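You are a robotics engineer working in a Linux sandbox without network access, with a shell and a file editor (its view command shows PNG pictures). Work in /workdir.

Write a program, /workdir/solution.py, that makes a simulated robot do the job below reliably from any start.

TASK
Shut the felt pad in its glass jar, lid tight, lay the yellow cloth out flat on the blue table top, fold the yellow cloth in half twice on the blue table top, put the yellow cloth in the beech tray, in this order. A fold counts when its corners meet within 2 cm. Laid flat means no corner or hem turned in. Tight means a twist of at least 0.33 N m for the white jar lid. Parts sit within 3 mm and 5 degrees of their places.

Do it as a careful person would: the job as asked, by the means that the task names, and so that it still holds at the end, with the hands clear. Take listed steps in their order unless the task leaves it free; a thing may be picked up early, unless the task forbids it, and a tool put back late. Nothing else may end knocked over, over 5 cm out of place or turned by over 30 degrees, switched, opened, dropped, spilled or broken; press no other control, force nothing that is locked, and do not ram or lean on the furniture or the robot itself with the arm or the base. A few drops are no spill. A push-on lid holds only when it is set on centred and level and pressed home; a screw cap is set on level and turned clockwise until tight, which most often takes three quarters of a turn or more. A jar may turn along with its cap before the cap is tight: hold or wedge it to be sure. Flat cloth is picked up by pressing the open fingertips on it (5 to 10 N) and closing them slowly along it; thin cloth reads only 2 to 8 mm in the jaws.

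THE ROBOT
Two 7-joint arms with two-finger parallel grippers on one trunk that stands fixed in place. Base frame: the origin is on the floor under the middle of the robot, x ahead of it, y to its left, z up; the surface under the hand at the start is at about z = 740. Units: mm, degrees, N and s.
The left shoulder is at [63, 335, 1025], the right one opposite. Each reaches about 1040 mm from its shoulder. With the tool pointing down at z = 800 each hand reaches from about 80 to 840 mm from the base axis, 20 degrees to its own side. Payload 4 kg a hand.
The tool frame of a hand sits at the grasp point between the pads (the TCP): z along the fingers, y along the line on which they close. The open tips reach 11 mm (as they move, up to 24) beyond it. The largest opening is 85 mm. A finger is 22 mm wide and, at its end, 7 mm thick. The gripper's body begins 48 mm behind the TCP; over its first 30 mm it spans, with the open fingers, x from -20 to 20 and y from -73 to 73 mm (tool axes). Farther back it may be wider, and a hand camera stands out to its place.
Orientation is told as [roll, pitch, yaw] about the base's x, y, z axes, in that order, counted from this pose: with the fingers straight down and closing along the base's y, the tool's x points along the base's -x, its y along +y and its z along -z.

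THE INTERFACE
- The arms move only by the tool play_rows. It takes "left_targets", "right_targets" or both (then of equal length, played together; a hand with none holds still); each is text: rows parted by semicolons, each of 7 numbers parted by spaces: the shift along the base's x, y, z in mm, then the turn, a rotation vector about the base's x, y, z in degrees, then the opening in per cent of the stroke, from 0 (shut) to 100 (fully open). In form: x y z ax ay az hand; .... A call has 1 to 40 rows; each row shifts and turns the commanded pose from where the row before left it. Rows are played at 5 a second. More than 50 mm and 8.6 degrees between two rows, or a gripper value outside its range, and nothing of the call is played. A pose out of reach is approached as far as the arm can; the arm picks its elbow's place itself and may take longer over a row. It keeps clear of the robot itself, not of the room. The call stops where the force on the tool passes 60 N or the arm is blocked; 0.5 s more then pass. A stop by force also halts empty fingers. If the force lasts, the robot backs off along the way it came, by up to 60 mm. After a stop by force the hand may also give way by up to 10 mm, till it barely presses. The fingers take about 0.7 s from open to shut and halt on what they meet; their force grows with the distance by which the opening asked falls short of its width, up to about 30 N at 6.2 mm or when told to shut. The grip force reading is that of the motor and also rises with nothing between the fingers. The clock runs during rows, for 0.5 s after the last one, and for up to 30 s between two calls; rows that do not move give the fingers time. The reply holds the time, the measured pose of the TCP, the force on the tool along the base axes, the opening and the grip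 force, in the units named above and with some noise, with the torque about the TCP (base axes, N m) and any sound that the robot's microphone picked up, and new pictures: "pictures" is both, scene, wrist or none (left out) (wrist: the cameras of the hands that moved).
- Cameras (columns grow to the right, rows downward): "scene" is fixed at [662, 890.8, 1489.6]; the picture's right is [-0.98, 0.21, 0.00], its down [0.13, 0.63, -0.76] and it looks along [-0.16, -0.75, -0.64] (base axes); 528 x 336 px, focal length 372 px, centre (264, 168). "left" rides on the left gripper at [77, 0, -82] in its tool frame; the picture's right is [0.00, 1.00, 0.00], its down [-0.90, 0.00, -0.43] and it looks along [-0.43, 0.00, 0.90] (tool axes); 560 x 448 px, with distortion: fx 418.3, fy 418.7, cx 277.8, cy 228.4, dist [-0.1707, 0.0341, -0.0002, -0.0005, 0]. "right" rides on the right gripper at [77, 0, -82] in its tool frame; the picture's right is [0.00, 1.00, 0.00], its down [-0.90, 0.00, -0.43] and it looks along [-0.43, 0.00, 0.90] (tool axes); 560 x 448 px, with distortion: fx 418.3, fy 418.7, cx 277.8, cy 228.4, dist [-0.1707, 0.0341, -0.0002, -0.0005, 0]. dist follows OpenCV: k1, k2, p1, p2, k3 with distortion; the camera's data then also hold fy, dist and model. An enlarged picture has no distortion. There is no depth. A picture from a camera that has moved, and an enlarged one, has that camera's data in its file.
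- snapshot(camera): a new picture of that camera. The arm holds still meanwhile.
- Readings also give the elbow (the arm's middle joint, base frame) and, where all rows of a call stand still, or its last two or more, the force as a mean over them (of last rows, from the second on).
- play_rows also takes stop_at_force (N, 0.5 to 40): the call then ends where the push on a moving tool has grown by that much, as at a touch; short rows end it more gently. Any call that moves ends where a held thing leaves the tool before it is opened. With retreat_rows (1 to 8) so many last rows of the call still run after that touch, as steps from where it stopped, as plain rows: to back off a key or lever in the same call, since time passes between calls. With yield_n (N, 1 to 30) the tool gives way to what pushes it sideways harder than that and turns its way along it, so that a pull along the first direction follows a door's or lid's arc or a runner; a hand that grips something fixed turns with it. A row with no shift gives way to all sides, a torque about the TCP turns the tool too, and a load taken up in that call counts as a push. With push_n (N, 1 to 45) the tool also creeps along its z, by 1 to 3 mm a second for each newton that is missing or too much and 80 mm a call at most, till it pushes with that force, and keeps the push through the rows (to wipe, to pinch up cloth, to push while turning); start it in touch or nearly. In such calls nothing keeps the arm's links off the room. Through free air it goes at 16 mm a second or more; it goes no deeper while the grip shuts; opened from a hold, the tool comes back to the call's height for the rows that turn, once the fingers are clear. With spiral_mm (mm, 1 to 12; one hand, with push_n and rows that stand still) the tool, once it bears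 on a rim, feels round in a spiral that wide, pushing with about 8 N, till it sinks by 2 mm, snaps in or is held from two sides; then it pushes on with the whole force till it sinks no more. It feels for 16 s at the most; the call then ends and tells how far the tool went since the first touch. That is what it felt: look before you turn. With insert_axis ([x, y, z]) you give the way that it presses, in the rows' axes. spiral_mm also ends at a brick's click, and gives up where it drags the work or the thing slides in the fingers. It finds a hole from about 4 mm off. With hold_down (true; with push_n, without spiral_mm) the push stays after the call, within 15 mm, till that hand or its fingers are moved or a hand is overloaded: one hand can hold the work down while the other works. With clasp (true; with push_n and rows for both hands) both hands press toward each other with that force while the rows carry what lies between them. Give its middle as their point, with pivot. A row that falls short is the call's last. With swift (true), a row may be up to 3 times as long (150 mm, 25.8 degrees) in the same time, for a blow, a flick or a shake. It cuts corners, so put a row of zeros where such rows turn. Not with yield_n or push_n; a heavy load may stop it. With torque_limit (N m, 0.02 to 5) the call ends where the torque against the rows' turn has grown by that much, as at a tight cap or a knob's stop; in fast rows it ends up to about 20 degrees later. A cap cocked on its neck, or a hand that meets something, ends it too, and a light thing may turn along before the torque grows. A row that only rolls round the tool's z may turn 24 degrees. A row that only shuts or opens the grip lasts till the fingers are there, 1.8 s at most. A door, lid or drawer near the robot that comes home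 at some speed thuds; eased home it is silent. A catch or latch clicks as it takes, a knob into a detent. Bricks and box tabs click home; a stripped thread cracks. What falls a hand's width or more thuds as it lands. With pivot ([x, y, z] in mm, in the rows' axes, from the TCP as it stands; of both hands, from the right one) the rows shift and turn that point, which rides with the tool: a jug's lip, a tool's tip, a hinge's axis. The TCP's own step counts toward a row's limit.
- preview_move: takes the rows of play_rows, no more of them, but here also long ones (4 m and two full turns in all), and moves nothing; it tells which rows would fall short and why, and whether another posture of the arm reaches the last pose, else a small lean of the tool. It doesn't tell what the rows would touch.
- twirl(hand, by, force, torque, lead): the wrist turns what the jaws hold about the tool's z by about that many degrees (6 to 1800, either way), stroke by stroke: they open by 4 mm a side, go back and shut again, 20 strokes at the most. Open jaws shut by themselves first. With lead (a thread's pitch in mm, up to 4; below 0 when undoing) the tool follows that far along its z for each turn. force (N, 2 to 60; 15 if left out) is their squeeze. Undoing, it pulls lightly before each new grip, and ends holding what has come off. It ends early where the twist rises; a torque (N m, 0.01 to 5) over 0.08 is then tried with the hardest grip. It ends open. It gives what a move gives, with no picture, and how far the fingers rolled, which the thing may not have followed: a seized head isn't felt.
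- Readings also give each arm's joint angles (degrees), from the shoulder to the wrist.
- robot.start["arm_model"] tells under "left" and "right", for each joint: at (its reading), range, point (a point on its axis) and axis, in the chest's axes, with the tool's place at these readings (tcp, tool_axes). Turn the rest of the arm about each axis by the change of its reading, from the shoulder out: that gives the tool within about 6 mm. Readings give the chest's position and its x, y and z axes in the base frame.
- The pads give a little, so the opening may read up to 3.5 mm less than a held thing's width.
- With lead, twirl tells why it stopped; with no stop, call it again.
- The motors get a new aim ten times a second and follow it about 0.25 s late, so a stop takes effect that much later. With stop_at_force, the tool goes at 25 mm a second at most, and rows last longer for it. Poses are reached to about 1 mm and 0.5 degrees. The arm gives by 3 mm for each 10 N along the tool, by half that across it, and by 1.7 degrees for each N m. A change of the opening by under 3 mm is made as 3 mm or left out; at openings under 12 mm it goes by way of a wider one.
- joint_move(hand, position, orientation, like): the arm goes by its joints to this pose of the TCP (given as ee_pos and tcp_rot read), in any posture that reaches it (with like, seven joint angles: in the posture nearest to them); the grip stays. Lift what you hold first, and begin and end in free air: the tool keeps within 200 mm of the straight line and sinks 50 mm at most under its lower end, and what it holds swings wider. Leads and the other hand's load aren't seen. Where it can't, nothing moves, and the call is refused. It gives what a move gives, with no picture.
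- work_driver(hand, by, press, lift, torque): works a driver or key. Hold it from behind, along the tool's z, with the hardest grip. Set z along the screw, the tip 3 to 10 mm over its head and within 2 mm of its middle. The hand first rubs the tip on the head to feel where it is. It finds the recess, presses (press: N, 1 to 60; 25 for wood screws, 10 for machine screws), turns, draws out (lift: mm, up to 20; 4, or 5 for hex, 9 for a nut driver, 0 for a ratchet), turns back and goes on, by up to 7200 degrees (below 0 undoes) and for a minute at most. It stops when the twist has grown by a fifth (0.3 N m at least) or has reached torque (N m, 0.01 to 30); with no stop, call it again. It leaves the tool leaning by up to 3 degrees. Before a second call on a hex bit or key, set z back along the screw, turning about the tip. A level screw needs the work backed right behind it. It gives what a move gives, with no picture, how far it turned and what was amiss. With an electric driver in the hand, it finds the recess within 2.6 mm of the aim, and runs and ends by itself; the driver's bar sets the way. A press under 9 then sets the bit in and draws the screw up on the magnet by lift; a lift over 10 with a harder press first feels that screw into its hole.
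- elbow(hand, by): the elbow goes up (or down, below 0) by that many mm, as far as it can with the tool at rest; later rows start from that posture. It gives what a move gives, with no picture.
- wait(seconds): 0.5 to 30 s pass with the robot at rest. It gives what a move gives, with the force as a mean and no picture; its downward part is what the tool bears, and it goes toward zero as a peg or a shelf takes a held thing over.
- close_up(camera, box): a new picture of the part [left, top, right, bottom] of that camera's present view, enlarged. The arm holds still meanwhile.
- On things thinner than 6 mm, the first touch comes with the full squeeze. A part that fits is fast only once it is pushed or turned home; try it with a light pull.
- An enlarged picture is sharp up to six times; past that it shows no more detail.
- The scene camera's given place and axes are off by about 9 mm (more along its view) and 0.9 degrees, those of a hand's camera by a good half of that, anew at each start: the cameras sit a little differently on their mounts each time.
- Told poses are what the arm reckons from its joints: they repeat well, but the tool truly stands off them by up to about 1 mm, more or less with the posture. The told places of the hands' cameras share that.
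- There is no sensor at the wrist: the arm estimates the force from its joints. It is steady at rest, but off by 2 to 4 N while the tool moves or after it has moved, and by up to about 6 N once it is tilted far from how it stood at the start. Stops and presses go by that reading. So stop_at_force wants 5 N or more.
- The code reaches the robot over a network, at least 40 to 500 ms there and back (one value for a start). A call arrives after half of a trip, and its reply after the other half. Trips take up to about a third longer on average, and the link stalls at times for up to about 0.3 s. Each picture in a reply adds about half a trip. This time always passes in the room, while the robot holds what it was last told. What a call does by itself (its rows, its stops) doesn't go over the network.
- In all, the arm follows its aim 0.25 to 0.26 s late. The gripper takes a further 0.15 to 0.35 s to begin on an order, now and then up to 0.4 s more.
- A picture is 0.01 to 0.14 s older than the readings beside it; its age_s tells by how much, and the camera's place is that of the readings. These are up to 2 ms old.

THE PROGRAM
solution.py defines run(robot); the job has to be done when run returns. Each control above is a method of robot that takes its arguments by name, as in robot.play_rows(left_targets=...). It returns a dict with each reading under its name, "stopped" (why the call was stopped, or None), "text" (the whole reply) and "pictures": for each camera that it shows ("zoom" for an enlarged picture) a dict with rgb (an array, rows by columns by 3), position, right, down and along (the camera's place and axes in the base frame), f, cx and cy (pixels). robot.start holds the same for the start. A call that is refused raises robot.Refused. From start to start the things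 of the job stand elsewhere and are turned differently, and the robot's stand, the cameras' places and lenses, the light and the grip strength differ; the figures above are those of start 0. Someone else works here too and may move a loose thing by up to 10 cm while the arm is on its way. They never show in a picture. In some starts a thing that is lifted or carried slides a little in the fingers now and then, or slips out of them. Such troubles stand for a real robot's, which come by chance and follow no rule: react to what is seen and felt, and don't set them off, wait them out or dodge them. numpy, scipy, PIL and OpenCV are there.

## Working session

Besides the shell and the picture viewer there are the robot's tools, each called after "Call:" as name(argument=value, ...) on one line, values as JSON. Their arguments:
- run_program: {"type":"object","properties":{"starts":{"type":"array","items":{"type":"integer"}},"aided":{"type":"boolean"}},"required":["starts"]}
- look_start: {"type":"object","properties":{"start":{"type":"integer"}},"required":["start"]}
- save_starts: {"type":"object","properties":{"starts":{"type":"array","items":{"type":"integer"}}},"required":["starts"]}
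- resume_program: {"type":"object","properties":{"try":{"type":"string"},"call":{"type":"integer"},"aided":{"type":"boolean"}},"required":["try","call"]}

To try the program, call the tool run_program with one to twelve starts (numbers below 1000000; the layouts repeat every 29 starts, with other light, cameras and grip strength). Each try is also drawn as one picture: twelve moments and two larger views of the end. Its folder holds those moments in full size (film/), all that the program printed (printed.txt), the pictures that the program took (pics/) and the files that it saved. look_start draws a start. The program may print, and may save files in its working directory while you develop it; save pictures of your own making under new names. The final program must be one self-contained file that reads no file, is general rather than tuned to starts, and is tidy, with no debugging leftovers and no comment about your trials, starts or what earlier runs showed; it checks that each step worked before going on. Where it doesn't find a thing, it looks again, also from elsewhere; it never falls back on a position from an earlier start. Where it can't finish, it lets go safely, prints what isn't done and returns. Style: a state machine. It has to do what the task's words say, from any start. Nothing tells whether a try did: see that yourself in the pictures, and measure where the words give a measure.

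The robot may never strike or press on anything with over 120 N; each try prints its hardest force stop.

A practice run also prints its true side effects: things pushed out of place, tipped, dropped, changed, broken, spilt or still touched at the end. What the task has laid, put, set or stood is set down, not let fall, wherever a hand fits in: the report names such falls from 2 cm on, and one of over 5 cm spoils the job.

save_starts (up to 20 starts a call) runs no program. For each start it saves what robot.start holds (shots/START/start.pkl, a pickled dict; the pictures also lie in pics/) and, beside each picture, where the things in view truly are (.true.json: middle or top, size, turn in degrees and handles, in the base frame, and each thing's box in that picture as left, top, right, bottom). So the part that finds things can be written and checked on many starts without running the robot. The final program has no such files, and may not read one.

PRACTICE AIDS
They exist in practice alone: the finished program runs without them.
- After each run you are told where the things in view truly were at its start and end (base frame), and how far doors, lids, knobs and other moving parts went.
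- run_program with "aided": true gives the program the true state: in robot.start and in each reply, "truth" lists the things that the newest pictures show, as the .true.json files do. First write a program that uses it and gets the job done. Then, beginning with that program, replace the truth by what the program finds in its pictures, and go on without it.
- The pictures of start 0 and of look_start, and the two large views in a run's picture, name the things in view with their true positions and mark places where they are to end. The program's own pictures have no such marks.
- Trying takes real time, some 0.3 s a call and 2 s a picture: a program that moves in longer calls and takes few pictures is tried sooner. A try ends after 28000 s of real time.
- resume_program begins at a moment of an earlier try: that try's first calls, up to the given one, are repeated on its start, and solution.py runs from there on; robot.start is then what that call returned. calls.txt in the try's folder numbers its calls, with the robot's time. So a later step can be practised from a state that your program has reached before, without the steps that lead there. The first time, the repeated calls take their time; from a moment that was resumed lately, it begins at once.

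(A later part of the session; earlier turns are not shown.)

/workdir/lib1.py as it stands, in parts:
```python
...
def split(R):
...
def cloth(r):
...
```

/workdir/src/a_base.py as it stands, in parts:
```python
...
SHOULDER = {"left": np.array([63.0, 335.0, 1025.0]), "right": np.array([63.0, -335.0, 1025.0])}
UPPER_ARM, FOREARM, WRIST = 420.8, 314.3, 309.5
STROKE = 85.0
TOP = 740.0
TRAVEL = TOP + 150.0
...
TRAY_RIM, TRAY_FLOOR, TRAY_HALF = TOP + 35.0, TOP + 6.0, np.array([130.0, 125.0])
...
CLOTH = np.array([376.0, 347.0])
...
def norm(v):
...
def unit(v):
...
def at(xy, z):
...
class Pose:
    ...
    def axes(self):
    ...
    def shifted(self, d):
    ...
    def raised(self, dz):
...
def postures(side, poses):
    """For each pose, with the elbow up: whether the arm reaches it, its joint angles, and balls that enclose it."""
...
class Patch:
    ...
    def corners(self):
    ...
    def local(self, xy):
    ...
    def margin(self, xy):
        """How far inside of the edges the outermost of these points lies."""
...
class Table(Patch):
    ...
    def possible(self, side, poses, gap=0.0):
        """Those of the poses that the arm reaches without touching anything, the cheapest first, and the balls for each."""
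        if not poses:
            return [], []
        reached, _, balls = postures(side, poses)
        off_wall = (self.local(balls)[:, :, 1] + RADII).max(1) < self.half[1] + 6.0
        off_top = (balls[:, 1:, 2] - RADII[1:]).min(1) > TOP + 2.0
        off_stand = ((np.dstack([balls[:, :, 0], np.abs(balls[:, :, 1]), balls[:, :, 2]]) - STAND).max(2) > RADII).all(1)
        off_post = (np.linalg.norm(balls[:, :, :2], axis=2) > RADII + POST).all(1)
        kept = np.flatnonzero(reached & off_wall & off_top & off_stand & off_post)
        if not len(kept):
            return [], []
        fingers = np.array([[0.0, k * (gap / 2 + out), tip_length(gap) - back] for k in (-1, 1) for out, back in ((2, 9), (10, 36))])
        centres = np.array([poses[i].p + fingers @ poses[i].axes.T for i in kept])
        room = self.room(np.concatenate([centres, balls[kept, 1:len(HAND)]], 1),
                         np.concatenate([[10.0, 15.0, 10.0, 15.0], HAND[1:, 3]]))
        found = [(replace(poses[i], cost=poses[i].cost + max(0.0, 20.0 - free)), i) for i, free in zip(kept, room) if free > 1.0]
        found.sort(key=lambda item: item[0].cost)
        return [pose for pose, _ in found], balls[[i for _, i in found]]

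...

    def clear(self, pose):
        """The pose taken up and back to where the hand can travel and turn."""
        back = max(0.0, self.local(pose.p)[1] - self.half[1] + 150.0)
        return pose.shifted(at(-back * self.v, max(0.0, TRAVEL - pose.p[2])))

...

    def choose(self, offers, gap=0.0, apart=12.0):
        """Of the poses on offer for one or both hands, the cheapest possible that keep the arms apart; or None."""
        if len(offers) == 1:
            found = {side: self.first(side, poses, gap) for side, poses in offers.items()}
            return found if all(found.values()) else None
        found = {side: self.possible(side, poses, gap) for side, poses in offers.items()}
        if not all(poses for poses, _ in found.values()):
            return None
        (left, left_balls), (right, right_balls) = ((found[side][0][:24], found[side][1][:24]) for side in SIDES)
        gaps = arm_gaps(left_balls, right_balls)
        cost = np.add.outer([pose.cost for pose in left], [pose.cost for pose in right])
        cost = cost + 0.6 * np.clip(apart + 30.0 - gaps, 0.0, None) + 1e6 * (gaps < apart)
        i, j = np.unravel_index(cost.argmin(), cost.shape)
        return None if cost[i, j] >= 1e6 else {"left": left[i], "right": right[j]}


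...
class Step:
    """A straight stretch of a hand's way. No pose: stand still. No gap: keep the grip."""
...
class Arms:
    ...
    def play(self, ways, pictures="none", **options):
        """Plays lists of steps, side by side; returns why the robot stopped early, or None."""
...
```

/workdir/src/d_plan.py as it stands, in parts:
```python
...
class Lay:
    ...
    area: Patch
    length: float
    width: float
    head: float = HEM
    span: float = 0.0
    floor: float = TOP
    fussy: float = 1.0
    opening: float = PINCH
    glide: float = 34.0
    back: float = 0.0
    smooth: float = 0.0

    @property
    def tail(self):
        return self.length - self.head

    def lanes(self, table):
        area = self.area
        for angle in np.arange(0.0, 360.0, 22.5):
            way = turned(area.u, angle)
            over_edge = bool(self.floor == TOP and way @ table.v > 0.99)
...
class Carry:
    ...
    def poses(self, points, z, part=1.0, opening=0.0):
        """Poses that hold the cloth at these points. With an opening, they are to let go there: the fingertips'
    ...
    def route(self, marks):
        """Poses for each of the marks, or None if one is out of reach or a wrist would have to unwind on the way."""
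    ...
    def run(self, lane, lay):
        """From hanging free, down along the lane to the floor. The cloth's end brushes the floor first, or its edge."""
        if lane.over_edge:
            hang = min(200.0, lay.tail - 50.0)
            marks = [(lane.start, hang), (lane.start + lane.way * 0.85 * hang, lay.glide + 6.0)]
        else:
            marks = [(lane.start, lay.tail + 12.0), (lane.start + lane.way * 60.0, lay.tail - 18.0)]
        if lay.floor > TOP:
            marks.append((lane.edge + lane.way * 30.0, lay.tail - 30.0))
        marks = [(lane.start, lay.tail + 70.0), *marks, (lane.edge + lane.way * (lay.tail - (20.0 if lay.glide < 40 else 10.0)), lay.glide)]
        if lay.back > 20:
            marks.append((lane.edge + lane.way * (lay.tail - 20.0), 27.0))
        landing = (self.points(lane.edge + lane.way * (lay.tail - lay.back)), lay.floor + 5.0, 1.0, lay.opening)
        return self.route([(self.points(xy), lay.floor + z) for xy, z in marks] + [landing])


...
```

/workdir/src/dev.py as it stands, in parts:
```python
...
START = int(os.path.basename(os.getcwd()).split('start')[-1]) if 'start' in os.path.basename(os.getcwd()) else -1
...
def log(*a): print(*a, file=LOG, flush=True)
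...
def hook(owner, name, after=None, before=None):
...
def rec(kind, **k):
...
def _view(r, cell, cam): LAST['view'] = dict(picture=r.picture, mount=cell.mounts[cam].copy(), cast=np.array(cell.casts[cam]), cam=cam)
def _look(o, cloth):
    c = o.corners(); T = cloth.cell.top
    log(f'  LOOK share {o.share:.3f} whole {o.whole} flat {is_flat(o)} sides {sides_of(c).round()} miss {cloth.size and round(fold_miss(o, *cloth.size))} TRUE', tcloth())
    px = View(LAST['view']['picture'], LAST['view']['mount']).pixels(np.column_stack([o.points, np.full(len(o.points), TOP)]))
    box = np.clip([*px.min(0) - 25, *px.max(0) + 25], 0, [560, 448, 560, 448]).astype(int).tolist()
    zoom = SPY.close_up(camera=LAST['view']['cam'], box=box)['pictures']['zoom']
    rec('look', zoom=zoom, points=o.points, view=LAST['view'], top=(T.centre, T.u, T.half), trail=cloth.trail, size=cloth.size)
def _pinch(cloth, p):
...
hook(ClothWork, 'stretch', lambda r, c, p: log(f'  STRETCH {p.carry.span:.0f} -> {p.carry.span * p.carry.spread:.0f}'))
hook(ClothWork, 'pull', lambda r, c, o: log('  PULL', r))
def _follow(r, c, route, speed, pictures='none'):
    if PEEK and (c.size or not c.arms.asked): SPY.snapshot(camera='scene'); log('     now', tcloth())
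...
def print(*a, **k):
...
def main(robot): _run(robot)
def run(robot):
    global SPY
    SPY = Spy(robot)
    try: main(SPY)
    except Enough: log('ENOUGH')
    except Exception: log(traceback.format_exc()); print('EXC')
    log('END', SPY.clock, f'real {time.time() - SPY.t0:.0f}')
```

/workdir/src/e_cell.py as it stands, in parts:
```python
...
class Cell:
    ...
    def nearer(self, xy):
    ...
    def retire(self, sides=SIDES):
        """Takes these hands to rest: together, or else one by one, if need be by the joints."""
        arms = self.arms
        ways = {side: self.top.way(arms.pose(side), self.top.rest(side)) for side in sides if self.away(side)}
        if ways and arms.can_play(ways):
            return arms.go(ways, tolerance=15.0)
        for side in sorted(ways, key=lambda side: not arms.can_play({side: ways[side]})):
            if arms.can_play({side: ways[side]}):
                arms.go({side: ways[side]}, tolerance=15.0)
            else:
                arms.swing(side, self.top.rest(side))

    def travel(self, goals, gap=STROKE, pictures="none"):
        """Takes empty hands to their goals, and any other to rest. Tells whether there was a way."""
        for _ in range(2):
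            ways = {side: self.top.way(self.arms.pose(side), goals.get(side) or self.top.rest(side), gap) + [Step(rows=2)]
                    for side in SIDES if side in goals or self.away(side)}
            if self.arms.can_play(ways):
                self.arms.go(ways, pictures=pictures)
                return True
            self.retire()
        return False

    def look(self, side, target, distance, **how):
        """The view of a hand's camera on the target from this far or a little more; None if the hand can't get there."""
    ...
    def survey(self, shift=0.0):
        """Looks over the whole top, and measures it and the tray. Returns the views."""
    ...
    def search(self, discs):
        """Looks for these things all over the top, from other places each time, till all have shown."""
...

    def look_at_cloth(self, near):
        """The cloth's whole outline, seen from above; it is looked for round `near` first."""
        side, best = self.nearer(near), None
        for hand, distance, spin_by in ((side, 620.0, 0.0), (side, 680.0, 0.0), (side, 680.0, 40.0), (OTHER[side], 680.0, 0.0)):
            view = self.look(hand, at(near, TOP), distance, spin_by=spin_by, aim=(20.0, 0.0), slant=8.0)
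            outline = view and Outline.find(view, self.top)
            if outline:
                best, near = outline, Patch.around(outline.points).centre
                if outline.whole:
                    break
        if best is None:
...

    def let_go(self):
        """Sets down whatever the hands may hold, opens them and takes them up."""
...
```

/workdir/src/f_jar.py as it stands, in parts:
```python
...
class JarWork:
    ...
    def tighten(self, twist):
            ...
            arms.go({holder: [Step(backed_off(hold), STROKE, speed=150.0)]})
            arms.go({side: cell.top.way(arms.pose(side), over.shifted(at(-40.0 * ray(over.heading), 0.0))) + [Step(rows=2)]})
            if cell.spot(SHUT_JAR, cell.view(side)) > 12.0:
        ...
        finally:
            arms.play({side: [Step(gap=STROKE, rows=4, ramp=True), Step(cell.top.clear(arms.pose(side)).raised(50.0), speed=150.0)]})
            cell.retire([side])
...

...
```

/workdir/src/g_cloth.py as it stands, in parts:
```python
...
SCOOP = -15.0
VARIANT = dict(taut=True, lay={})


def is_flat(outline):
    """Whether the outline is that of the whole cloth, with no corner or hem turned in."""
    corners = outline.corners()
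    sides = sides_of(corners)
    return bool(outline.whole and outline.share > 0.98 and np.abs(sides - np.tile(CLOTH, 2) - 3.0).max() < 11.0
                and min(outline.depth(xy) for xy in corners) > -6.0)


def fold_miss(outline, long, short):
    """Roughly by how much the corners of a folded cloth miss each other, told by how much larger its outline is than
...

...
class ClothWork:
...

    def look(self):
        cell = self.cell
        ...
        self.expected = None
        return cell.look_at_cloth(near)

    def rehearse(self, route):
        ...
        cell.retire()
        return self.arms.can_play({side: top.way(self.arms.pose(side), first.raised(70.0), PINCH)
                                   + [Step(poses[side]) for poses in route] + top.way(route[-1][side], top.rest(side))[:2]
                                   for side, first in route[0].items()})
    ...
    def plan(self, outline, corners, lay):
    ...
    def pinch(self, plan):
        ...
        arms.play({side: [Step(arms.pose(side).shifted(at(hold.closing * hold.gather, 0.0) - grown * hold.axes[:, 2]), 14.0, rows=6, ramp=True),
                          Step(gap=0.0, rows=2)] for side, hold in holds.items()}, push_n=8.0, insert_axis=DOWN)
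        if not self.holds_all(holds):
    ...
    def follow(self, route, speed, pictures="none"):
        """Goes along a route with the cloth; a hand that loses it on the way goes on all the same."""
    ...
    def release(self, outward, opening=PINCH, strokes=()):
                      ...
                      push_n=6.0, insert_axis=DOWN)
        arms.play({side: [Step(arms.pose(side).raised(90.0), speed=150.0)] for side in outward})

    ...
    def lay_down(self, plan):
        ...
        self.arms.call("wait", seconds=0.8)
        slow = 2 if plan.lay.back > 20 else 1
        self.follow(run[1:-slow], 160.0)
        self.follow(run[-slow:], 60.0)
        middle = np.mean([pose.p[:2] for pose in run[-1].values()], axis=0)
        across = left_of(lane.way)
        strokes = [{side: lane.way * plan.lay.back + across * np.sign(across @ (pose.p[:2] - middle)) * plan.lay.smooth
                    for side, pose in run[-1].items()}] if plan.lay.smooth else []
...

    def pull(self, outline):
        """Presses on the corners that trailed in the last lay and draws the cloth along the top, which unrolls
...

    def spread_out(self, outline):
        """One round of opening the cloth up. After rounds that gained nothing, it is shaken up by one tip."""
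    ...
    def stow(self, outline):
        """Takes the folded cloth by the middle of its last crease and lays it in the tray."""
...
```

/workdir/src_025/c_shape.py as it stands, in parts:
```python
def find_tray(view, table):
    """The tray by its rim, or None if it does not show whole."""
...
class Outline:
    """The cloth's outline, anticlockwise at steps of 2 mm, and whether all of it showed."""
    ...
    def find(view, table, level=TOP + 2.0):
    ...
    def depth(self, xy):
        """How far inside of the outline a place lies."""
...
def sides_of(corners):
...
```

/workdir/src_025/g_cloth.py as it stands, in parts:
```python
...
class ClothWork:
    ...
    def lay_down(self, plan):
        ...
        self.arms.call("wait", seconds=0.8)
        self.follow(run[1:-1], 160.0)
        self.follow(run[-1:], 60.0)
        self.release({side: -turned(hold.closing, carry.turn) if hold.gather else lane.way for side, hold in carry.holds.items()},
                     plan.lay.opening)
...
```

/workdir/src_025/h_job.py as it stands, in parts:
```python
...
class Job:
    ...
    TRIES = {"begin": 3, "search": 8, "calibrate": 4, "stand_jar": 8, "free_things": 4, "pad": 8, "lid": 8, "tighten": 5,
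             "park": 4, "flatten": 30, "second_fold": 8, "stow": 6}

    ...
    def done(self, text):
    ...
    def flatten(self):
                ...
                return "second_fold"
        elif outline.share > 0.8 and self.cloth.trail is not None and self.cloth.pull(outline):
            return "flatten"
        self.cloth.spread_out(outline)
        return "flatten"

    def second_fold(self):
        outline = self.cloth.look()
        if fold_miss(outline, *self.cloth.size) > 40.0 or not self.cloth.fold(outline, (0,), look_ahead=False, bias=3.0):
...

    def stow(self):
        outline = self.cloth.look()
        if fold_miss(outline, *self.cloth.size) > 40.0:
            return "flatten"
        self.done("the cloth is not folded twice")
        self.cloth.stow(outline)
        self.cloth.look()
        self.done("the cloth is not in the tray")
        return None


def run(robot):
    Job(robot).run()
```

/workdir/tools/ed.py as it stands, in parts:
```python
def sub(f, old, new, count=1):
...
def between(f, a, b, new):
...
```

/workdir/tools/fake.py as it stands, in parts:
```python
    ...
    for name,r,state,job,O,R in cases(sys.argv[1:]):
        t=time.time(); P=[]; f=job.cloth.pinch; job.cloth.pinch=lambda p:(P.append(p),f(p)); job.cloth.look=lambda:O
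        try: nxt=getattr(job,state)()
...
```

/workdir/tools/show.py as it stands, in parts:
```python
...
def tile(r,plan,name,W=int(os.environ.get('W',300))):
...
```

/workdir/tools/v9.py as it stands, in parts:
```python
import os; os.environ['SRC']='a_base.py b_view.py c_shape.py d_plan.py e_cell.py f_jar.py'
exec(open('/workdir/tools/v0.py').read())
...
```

View /workdir/out/m.png

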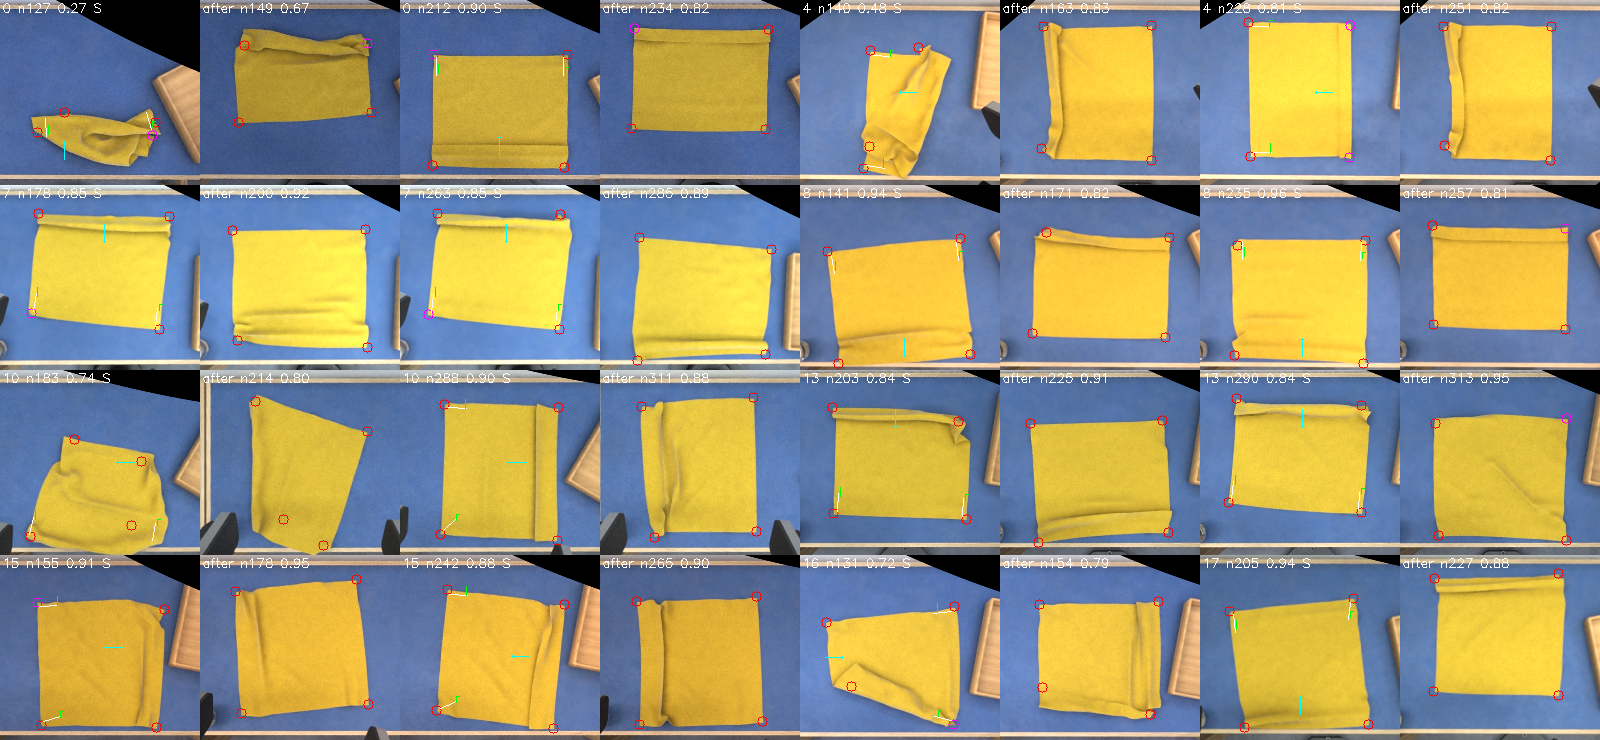

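```bash
cd /workdir && python - <<'EOF'
import re,glob,collections
for run in ('021','025','027'):
    C=collections.Counter(); ex=[]
    for f in glob.glob(f'runs/{run}_*/log.txt'):
        L=[l for l in open(f) if l.startswith('[') and 'gap' in l]
        for i,l in enumerate(L):
            if re.search(r'\d+r pinch<',l) and i+1<len(L) and 'follow' in L[i+1]:
                a=re.findall(r'gap ([\d.]+)/(\d+)',l); b=re.findall(r'gap ([\d.]+)/(\d+)',L[i+1])
                for (g,F),(g2,F2) in zip(a,b):
                    g,F,g2,F2=map(float,(g,F,g2,F2))
                    C[('open>4' if g>4 else 'gap<4', 'hard' if F>15 else 'soft','->','lost' if g2<1 else 'hard' if F2>15 else 'soft')]+=1
    print(run,sorted(C.items()))
EOF
grep -n "pinch<" runs/027_start8/log.txt | grep -v press | head -3 | cut -c1-220; grep -n "^28[5-7] \|^\[28[5-7]\]\|^ *28[5-7]" runs/027_start8/calls.txt | cut -c1-900; sed -n 1,4p runs/027_start8/calls.txt | cut -c1-300
```

```text
021 [(('gap<4', 'hard', '->', 'hard'), 45), (('gap<4', 'hard', '->', 'soft'), 1), (('gap<4', 'soft', '->', 'hard'), 12), (('gap<4', 'soft', '->', 'lost'), 1), (('gap<4', 'soft', '->', 'soft'), 53), (('open>4', 'hard', '->', 'hard'), 17), (('open>4', 'hard', '->', 'soft'), 2), (('open>4', 'soft', '->', 'hard'), 19), (('open>4', 'soft', '->', 'soft'), 10)]
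025 [(('gap<4', 'hard', '->', 'hard'), 46), (('gap<4', 'soft', '->', 'hard'), 18), (('gap<4', 'soft', '->', 'lost'), 1), (('gap<4', 'soft', '->', 'soft'), 28), (('open>4', 'hard', '->', 'hard'), 10), (('open>4', 'hard', '->', 'soft'), 1), (('open>4', 'soft', '->', 'hard'), 27), (('open>4', 'soft', '->', 'soft'), 7)]
027 [(('gap<4', 'hard', '->', 'hard'), 86), (('gap<4', 'hard', '->', 'lost'), 1), (('gap<4', 'soft', '->', 'hard'), 19), (('gap<4', 'soft', '->', 'lost'), 1), (('gap<4', 'soft', '->', 'soft'), 63), (('open>4', 'hard', '->', 'hard'), 22), (('open>4', 'hard', '->', 'soft'), 3), (('open>4', 'soft', '->', 'hard'), 52), (('open>4', 'soft', '->', 'lost'), 2), (('open>4', 'soft', '->', 'soft'), 9)]
117:[108] 296.6s 8r pinch<lay_down {'push_n': 8.0} |l [566.6 -42.  769.1] h112 l[ 12 -30] F[-0.8 -1.4  8.9] Mz-0.17 gap 6.1/16 |r [710.3  13.4 768.4] h16 l[8 2] F[-2.   1.   8.4] Mz-0.19 gap 13.2/21
140:[129] 350.6s 8r pinch<lay_down {'push_n': 8.0} |l [629.5 270.2 766.4] h102 l[1 0] F[ 0.2 -0.6  7.7] Mz-0.2 gap 4.0/6 |r [735.9 -52.3 766.4] h112 l[0 0] F[-1.   1.3  7.6] Mz0.09 gap 4.4/3
160:[149] 401.4s 8r pinch<lay_down {'push_n': 8.0} |l [670.  331.4 766.8] h-81 l[0 0] F[ 1.1 -0.2  7.9] Mz0.04 gap 6.3/11 |r [709.7 -10.4 767.8] h-86 l[-1 16] F[1.7 6.9 8.1] Mz0.04 gap 2.3/20
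285:285 707.2 s play_rows
286:286 714.4 s play_rows
287:287 717.5 s play_rows
1 9.1 s joint_move
2 17.1 s joint_move
3 17.4 s snapshot
4 17.8 s preview_move
```

```bash
cd /workdir && sed -n 320,334p runs/027_start8/log.txt | cut -c1-250; grep -c joint_move runs/027_*/log.txt | tr '\n' ' '; C=6 W=260 python tools/show.py 027_start24:0:9 027_start10:0:6 027_start20:4:13
```

```text
[295] 733.1s 8r release<lay_down {'push_n': 4.0} |l [732.6 311.7 765. ] h-89 l[0 0] F[-2.7 -0.9  3.4] Mz-0.27 gap 41.6/0 |r [733.1 -33.5 764.7] h-90 l[0 0] F[-1.4  0.3  2.4] Mz0.03 gap 42.0/0
      ! right hand out of reach, approached as far as the arm can: row 5 (row 5: joint 4 at its end (1 is at the shoulder); short by 2.0 mm and 0.0 degrees)
[296] 734.7s 4r release<lay_down {'push_n': 6.0} |l [738.9 320.5 763.5] h-89 l[0 0] F[-0.2 -5.9  4.8] Mz-0.05 gap 49.6/0 |r [736.9 -41.5 763.3] h-90 l[1 1] F[-2.6  4.7  5.4] Mz-0.1 gap 50.8/1
[297] 737.4s 3r release<lay_down  |l [738.5 321.6 818.4] h-89 l[0 0] F[ 0.4 -4.9 -0.9] Mz0.11 gap 49.6/0 |r [734.5 -41.3 797.5] h-90 l[1 0] F[-1.3  4.  -1.5] Mz-0.33 gap 50.0/0
      ! right hand out of reach, approached as far as the arm can: row 2 (row 2: joint 4 at its end (1 is at the shoulder); short by 20.0 mm and 0.0 degrees)
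STATE flatten n=297 t=737.4 real=1428
[298] PREVIEW travel<look right : row 1 (row 1: joint 4 at its end (1 is at the shoulder); short by 58.0 mm and 0.0 degrees)
[299] PREVIEW retire<travel right : row 1 (row 1: joint 4 at its end (1 is at the shoulder); short by 58.0 mm and 0.0 degrees)
[301] PREVIEW <lambda><retire right : row 1 (row 1: joint 4 at its end (1 is at the shoulder); short by 58.0 mm and 0.0 degrees)
[303] 743.2s 19r retire<travel  |l [ 413.5  510.7 1059.9] h26 l[0 0] F[ 0.5  0.9 -0.5] Mz-0.25 gap 85.3/0
[304] PREVIEW retire<travel right : row 1 (row 1: joint 4 at its end (1 is at the shoulder); short by 58.0 mm and 0.0 degrees)
[305] 750.8s joint_move swing<retire  |r [ 416.  -500.1 1060.6] h-25 l[0 0] F[-2.2  1.5 -0.2] Mz-0.03 gap 50.0/0
[307] 754.4s 13r travel<look {'pictures': 'wrist'} |l [ 494.7  173.8 1246. ] h-21 l[ 26 -10] F[ 0.3  0.7 -0.1] Mz-0.17 gap 85.3/0
  LOOK share 0.561 whole True flat False sides [305. 233. 341. 272.] miss None TRUE open 0.56 top 783.0 q [[450, 305, 758], [663, 80, 783], [704, -82, 741], [456, -18, 742]] sides [310, 172, 256, 323] diag 463,232
[308] Nones close_up _look<flatten {'camera': 'left', 'box': [159, 55, 428, 359]}
runs/027_start0/log.txt:4 runs/027_start10/log.txt:6 runs/027_start13/log.txt:4 runs/027_start15/log.txt:4 runs/027_start16/log.txt:5 runs/027_start17/log.txt:6 runs/027_start20/log.txt:4 runs/027_start22/log.txt:4 runs/027_start24/log.txt:4 runs/027_start4/log.txt:4 runs/027_start7/log.txt:4 runs/027_start8/log.txt:6 
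```

View /workdir/out/m.png

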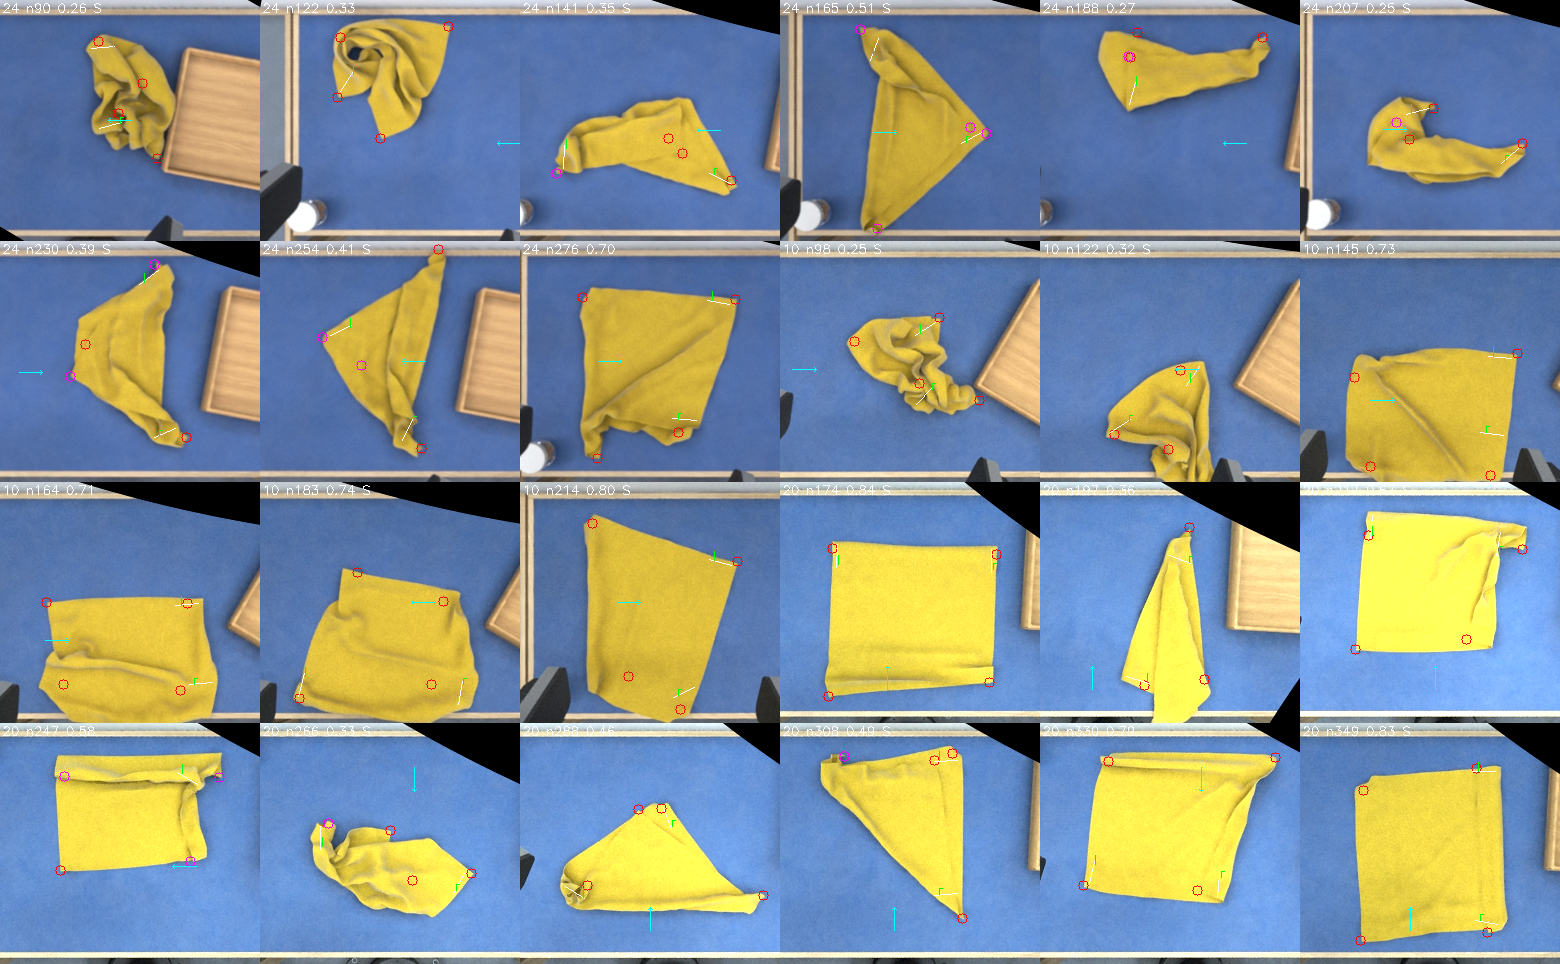

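```bash
cd /workdir && cat > tools/v11.py <<'EOF'
exec(open('/workdir/tools/v0.py').read())
for d in sorted(sum([glob.glob(f'/workdir/runs/{a}*') for a in sys.argv[1:]],[])):
    for r in pickle.load(open(d+'/rec.pkl','rb')):
        if r['kind']!='look': continue
        O=Outline(r['points'])
        if O.share<0.965: continue
        t=r['truth']['yellow cloth']; q=np.array(t['own_corners'],float); c=O.corners()
        ts=np.sort(sides_of(q[:,:2])); diag=np.linalg.norm(c[:2]-c[2:],axis=1)
        bows=[]
        for k in range(4):
            a,b=c[k],c[(k+1)%4]; bows.append(min(O.depth(a+(b-a)*f) for f in np.linspace(.1,.9,9)))
        print(d.split('/')[-1],r['n'],f"{O.share:.3f} sides",sides_of(c).round().astype(int),'depth',np.array([O.depth(x) for x in c]).round().astype(int),'bow',np.round(bows).astype(int),f"| open {t['lies_open']} top {t['top_z']:.0f} sides",ts.astype(int),'z',int(q[:,2].max()),'in',np.sort([O.depth(x) for x in q])[::-1][:2].round().astype(int))
EOF
python tools/v11.py 025 027
```

```text
025_start10 163 0.996 sides [374 349 372 353] depth [-5 -2 -8 -4] bow [ 0 -1 -2 -3] | open 1.0 top 754 sides [347 350 361 376] z 754 in [ 1 -3]
025_start13 163 0.988 sides [364 346 377 350] depth [-6 -9 -4 -2] bow [-3 -1 -1  0] | open 0.97 top 756 sides [336 349 352 377] z 753 in [3 0]Traceback (most recent call last):
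  File "/workdir/tools/v11.py", line 3, in <module>
    for r in pickle.load(open(d+'/rec.pkl','rb')):
                         ~~~~^^^^^^^^^^^^^^^^^^^
FileNotFoundError: [Errno 2] No such file or directory: '/workdir/runs/025_start15/rec.pkl'
```

```bash
cd /workdir && sed -i "s/^    for r in pickle.load(open(d+'\/rec.pkl','rb')):/    for r in pickle.load(open(d+'\/rec.pkl','rb')) if os.path.exists(d+'\/rec.pkl') else []:/" tools/v11.py && python tools/v11.py 025 027
```

```text
025_start10 163 0.996 sides [374 349 372 353] depth [-5 -2 -8 -4] bow [ 0 -1 -2 -3] | open 1.0 top 754 sides [347 350 361 376] z 754 in [ 1 -3]
025_start13 163 0.988 sides [364 346 377 350] depth [-6 -9 -4 -2] bow [-3 -1 -1  0] | open 0.97 top 756 sides [336 349 352 377] z 753 in [3 0]
025_start17 202 0.966 sides [364 354 356 356] depth [-2 -9 -3 -2] bow [-1 -4 -2 -2] | open 0.96 top 764 sides [322 354 354 362] z 747 in [0 0]
025_start18 143 0.972 sides [373 347 374 353] depth [-6 -8 -5 -6] bow [  0 -22   0   0] | open 0.95 top 758 sides [334 346 374 375] z 741 in [-1 -2]
025_start18 152 1.017 sides [376 355 376 352] depth [-4 -1 -4 -5] bow [-1 -2 -1  0] | open 1.0 top 747 sides [345 354 373 376] z 745 in [-1 -1]
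025_start20 191 0.975 sides [369 355 376 354] depth [-6 -3 -4 -3] bow [-25  -2   0  -1] | open 0.97 top 761 sides [355 355 362 377] z 743 in [-2 -2]
025_start22 164 0.977 sides [376 346 366 339] depth [-14  -4 -16  -4] bow [ 1 -8 -2 -1] | open 0.97 top 753 sides [313 322 343 359] z 741 in [16 16]
025_start22 179 0.988 sides [374 349 372 348] depth [ -6  -3 -17  -6] bow [ 1 -8 -2  0] | open 0.99 top 753 sides [330 342 354 370] z 741 in [ 9 -3]
025_start24 117 0.974 sides [376 352 369 355] depth [-3 -4 -8 -5] bow [  0 -27  -2  -2] | open 0.98 top 759 sides [340 352 368 376] z 747 in [ 0 -1]
025_start24 125 1.011 sides [375 357 374 354] depth [-3 -5 -3 -2] bow [-2 -3 -1 -3] | open 1.0 top 748 sides [352 354 374 374] z 745 in [-1 -2]
027_start0 192 1.008 sides [377 352 375 349] depth [-3 -3 -2 -5] bow [-2 -1  0 -2] | open 1.0 top 749 sides [348 351 372 374] z 747 in [-1 -1]
027_start0 255 1.015 sides [380 357 381 346] depth [ -4  -2  -3 -17] bow [-1 -2  0 -3] | open 0.99 top 755 sides [326 353 357 377] z 749 in [10  1]
027_start0 277 1.001 sides [376 351 375 350] depth [-3 -4 -3 -4] bow [-4 -1  0 -4] | open 0.98 top 748 sides [349 350 370 373] z 747 in [-1 -1]
027_start10 267 0.970 sides [370 351 370 340] depth [ -5  -4 -17  -5] bow [-2  0 -5 -2] | open 0.97 top 750 sides [335 342 349 369] z 742 in [ 8 -3]
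027_start13 180 1.003 sides [376 353 374 349] depth [-15  -3  -4  -1] bow [-1 -1 -3 -1] | open 1.0 top 750 sides [333 355 356 373] z 742 in [ 8 -1]
027_start15 222 1.003 sides [371 349 366 355] depth [-3 -2 -6 -2] bow [ 0 -1  0 -1] | open 1.0 top 753 sides [341 355 367 372] z 743 in [-1 -2]
027_start15 310 1.004 sides [372 353 370 353] depth [-8 -2 -6 -3] bow [-3 -1  1 -1] | open 0.99 top 749 sides [348 349 369 371] z 742 in [-2 -2]
027_start17 290 0.984 sides [371 352 359 356] depth [-5 -2 -4 -6] bow [-4 -2  0 -1] | open 0.97 top 754 sides [347 351 358 370] z 741 in [-1 -3]
027_start22 157 0.987 sides [373 355 360 349] depth [ -4  -3  -4 -13] bow [-2 -1  0 -5] | open 0.98 top 758 sides [326 354 365 371] z 741 in [-2 -2]
027_start22 179 0.982 sides [365 357 364 352] depth [-4 -5 -2 -5] bow [-1 -4  0 -1] | open 0.98 top 754 sides [345 354 365 366] z 754 in [-2 -3]
027_start4 207 1.009 sides [377 350 377 350] depth [-4 -3 -4 -2] bow [-1 -1  0 -4] | open 1.0 top 748 sides [349 349 374 376] z 741 in [-2 -3]
027_start4 294 1.003 sides [378 353 371 351] depth [-4 -2 -2 -4] bow [-2 -2 -1 -1] | open 0.98 top 747 sides [350 352 370 376] z 742 in [-2 -3]
027_start7 243 1.001 sides [377 353 377 347] depth [-4 -4 -2 -5] bow [-3 -2 -1 -1] | open 0.98 top 749 sides [349 352 372 374] z 749 in [ 1 -2]
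027_start8 215 1.013 sides [380 353 375 352] depth [ -6 -17  -6  -3] bow [-2 -3  0 -1] | open 0.99 top 749 sides [331 348 357 372] z 742 in [7 1]
027_start8 278 0.994 sides [377 350 378 355] depth [-4 -4 -6 -4] bow [ -1  -1 -21  -2] | open 0.97 top 758 sides [350 355 369 375] z 743 in [ 1 -3]
```

```bash
cd /workdir && cat > /tmp/e2.py <<'EOF'
import sys; sys.path.insert(0,'/workdir/tools')
from ed import *
A='a_base.py'
between(A,'    def clear(self, pose):','    def choose(self','''    def clear(self, side, pose):
        """The pose taken up and back to where the hand can travel and turn."""
        back = max(0.0, self.local(pose.p)[1] - self.half[1] + 150.0)
        pose = pose.shifted(at(-back * self.v, max(0.0, TRAVEL - pose.p[2])))
        span = pose.p - WRIST * pose.axes[:, 2] - SHOULDER[side]
        return pose.shifted(at(-unit(span[:2]) * 1.2 * max(0.0, norm(span) - 712.0), 0.0))

    def way(self, side, start, goal, gap=STROKE):
        """The steps from one pose to another by way of free air."""
        return [Step(self.clear(side, start)), Step(self.clear(side, goal), gap), Step(goal)]

''')
sub(A,"reached, _, balls = postures(side, poses)","reached, joints, balls = postures(side, poses)")
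sub(A,'''        found = [(replace(poses[i], cost=poses[i].cost + max(0.0, 20.0 - free)), i) for i, free in zip(kept, room) if free > 1.0]
''','''        costs = np.maximum(0.0, 20.0 - room) + np.maximum(0.0, 38.0 - joints[kept, 3])
        found = [(replace(poses[i], cost=poses[i].cost + cost), i) for i, cost, free in zip(kept, costs, room) if free > 1.0]
''')
E='e_cell.py'
sub(E,"self.top.way(arms.pose(side),","self.top.way(side, arms.pose(side),")
sub(E,"self.top.way(self.arms.pose(side),","self.top.way(side, self.arms.pose(side),")
sub(E,"def look_at_cloth(self, near):","def look_at_cloth(self, near, level):")
sub(E,"outline = view and Outline.find(view, self.top)","outline = view and Outline.find(view, self.top, level)")
sub(E,'''    def let_go(self):''','''    def look_at_tray(self):
        view = self.look(self.nearer(self.tray.centre), at(self.tray.centre, TOP), 560.0, slant=8.0)
        tray = view and find_tray(view, self.top)
        if tray:
            self.tray = tray
        else:
            self.survey()

    def let_go(self):''')
F='f_jar.py'
sub(F,"cell.top.way(arms.pose(side),","cell.top.way(side, arms.pose(side),")
sub(F,"Step(cell.top.clear(arms.pose(side)).raised(50.0), speed=150.0)","Step(cell.top.clear(side, arms.pose(side)), speed=150.0)")
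D='d_plan.py'
sub(D,'''    glide: float = 34.0
    back: float = 0.0
    smooth: float = 0.0
''','''    glide: float = 34.0
    back: float = 0.0
    smooth: float = 0.0
    ahead: float = 0.0
''')
sub(D,'''        if lay.back > 20:
            marks.append((lane.edge + lane.way * (lay.tail - 20.0), 27.0))
''','')
G='g_cloth.py'
sub(G,"top.way(self.arms.pose(side), first","top.way(side, self.arms.pose(side), first")
sub(G,"top.way(route[-1][side],","top.way(side, route[-1][side],")
sub(G,"Step(gap=0.0, rows=2)] for side, hold","Step(gap=0.0, rows=6)] for side, hold")
sub(G,'''        slow = 2 if plan.lay.back > 20 else 1
        self.follow(run[1:-slow], 160.0)
        self.follow(run[-slow:], 60.0)
''','''        self.follow(run[1:-1], 160.0)
        self.follow(run[-1:], 60.0)
''')
sub(G,"lane.way * plan.lay.back +","lane.way * plan.lay.ahead +")
sub(G,"arms.play({side: [Step(arms.pose(side).raised(90.0), speed=150.0)] for side in outward})","arms.play({side: [Step(arms.pose(side).raised(70.0), speed=150.0)] for side in outward})")
between(G,'    def pull(self','    def spread_out','')
between(G,'def is_flat','def fold_miss','''def is_flat(outline):
    """Whether the outline is that of the whole cloth, with no corner or hem turned in."""
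    corners = outline.corners()
    rim = [xy for k in range(4) for xy in np.linspace(corners[k - 1], corners[k], 9)]
    return bool(outline.whole and outline.share > 0.99 and np.abs(sides_of(corners) - np.tile(CLOTH, 2) - 1.5).max() < 10.0
                and min(outline.depth(xy) for xy in rim) > -7.0)


''')
sub(G,"    def look(self):","    def look(self, level=TOP + 2.0):")
sub(G,"return cell.look_at_cloth(near)","return cell.look_at_cloth(near, level)")
sub(G,"VARIANT = dict(taut=True, lay={})","VARIANT = dict(taut=True, lay=dict(glide=55.0, back=6.0, smooth=14.0, ahead=6.0))")
H='h_job.py'
sub(H,'''        elif outline.share > 0.8 and self.cloth.trail is not None and self.cloth.pull(outline):
            return "flatten"
''','')
sub(H,'''    def second_fold(self):
        outline = self.cloth.look()''','''    def second_fold(self):
        outline = self.cloth.look(TOP + 4.0)''')
between(H,'    def stow(self):','def run(robot)','''    def stow(self):
        self.cell.look_at_tray()
        outline = self.cloth.look(TOP + 7.0)
        if fold_miss(outline, *self.cloth.size) > 40.0:
            return "flatten"
        self.cloth.stow(outline)
        return "check"

    def check(self):
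        outline = self.cloth.look(TRAY_FLOOR + 7.0)
        if self.cell.tray.margin(outline.points) < 2.0 or fold_miss(outline, *self.cloth.size) > 40.0:
            return "flatten"
        self.done("the cloth is not folded twice")
        self.done("the cloth is not in the tray")
        return None


''')
sub(H,'"stow": 6}','"stow": 6, "check": 8}')
V='dev.py'
sub(V,"hook(ClothWork, 'pull', lambda r, c, o: log('  PULL', r))\n","")
sub(V,"def _look(o, cloth):","def _look(o, cloth, *a):")
sub(V,"trail=cloth.trail, size=cloth.size)","trail=cloth.trail, size=cloth.size, crease=cloth.crease, tray=(cloth.cell.tray.centre, cloth.cell.tray.u))")
EOF
python /tmp/e2.py && cat > src/exp5.py <<'EOF'

VARS = [dict(name='a', lay=dict(glide=55., back=6., smooth=16., ahead=24.)), dict(name='b', lay=dict(glide=55., back=-3., smooth=16., ahead=10.))]
KV = [START]
def _next(c, o): KV[0] += 1; VARIANT.update(VARS[KV[0] % 2]); log('  VARIANT', VARIANT['name'])
hook(ClothWork, 'spread_out', before=_next)
STOP = lambda name, clock: clock > 900 and name == 'flatten'
EOF
tools/b.sh dev.py exp5.py; sed -i 's/job.cloth.look=lambda:O/job.cloth.look=lambda *a:O; job.cell.look_at_tray=lambda:0/' tools/fake.py; python tools/fake.py 025_start18 | tail -5
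```

```text
1941 solution.py
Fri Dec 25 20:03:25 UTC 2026
025_start18 143 flatten 0.97 -> flatten ['324/378 c91 w90'] 3.2s [  23.  2724.9  437.2]
025_start18 152 flatten 1.02 -> second_fold ['354/0 c22 w90'] 3.4s [  18.  2088.8  238.4]
025_start18 168 second_fold 0.51 -> stow ['155/0 c36 w90'] 1.9s [  19.  2404.7  255.5]
025_start18 188 stow 0.26 -> check ['0/0 c77 w124'] 0.2s [  17.  2402.6  153.5]
025_start18 207 stow 0.27 -> TROUBLE the folded cloth can't be taken to the tray [] 0.0s None
```

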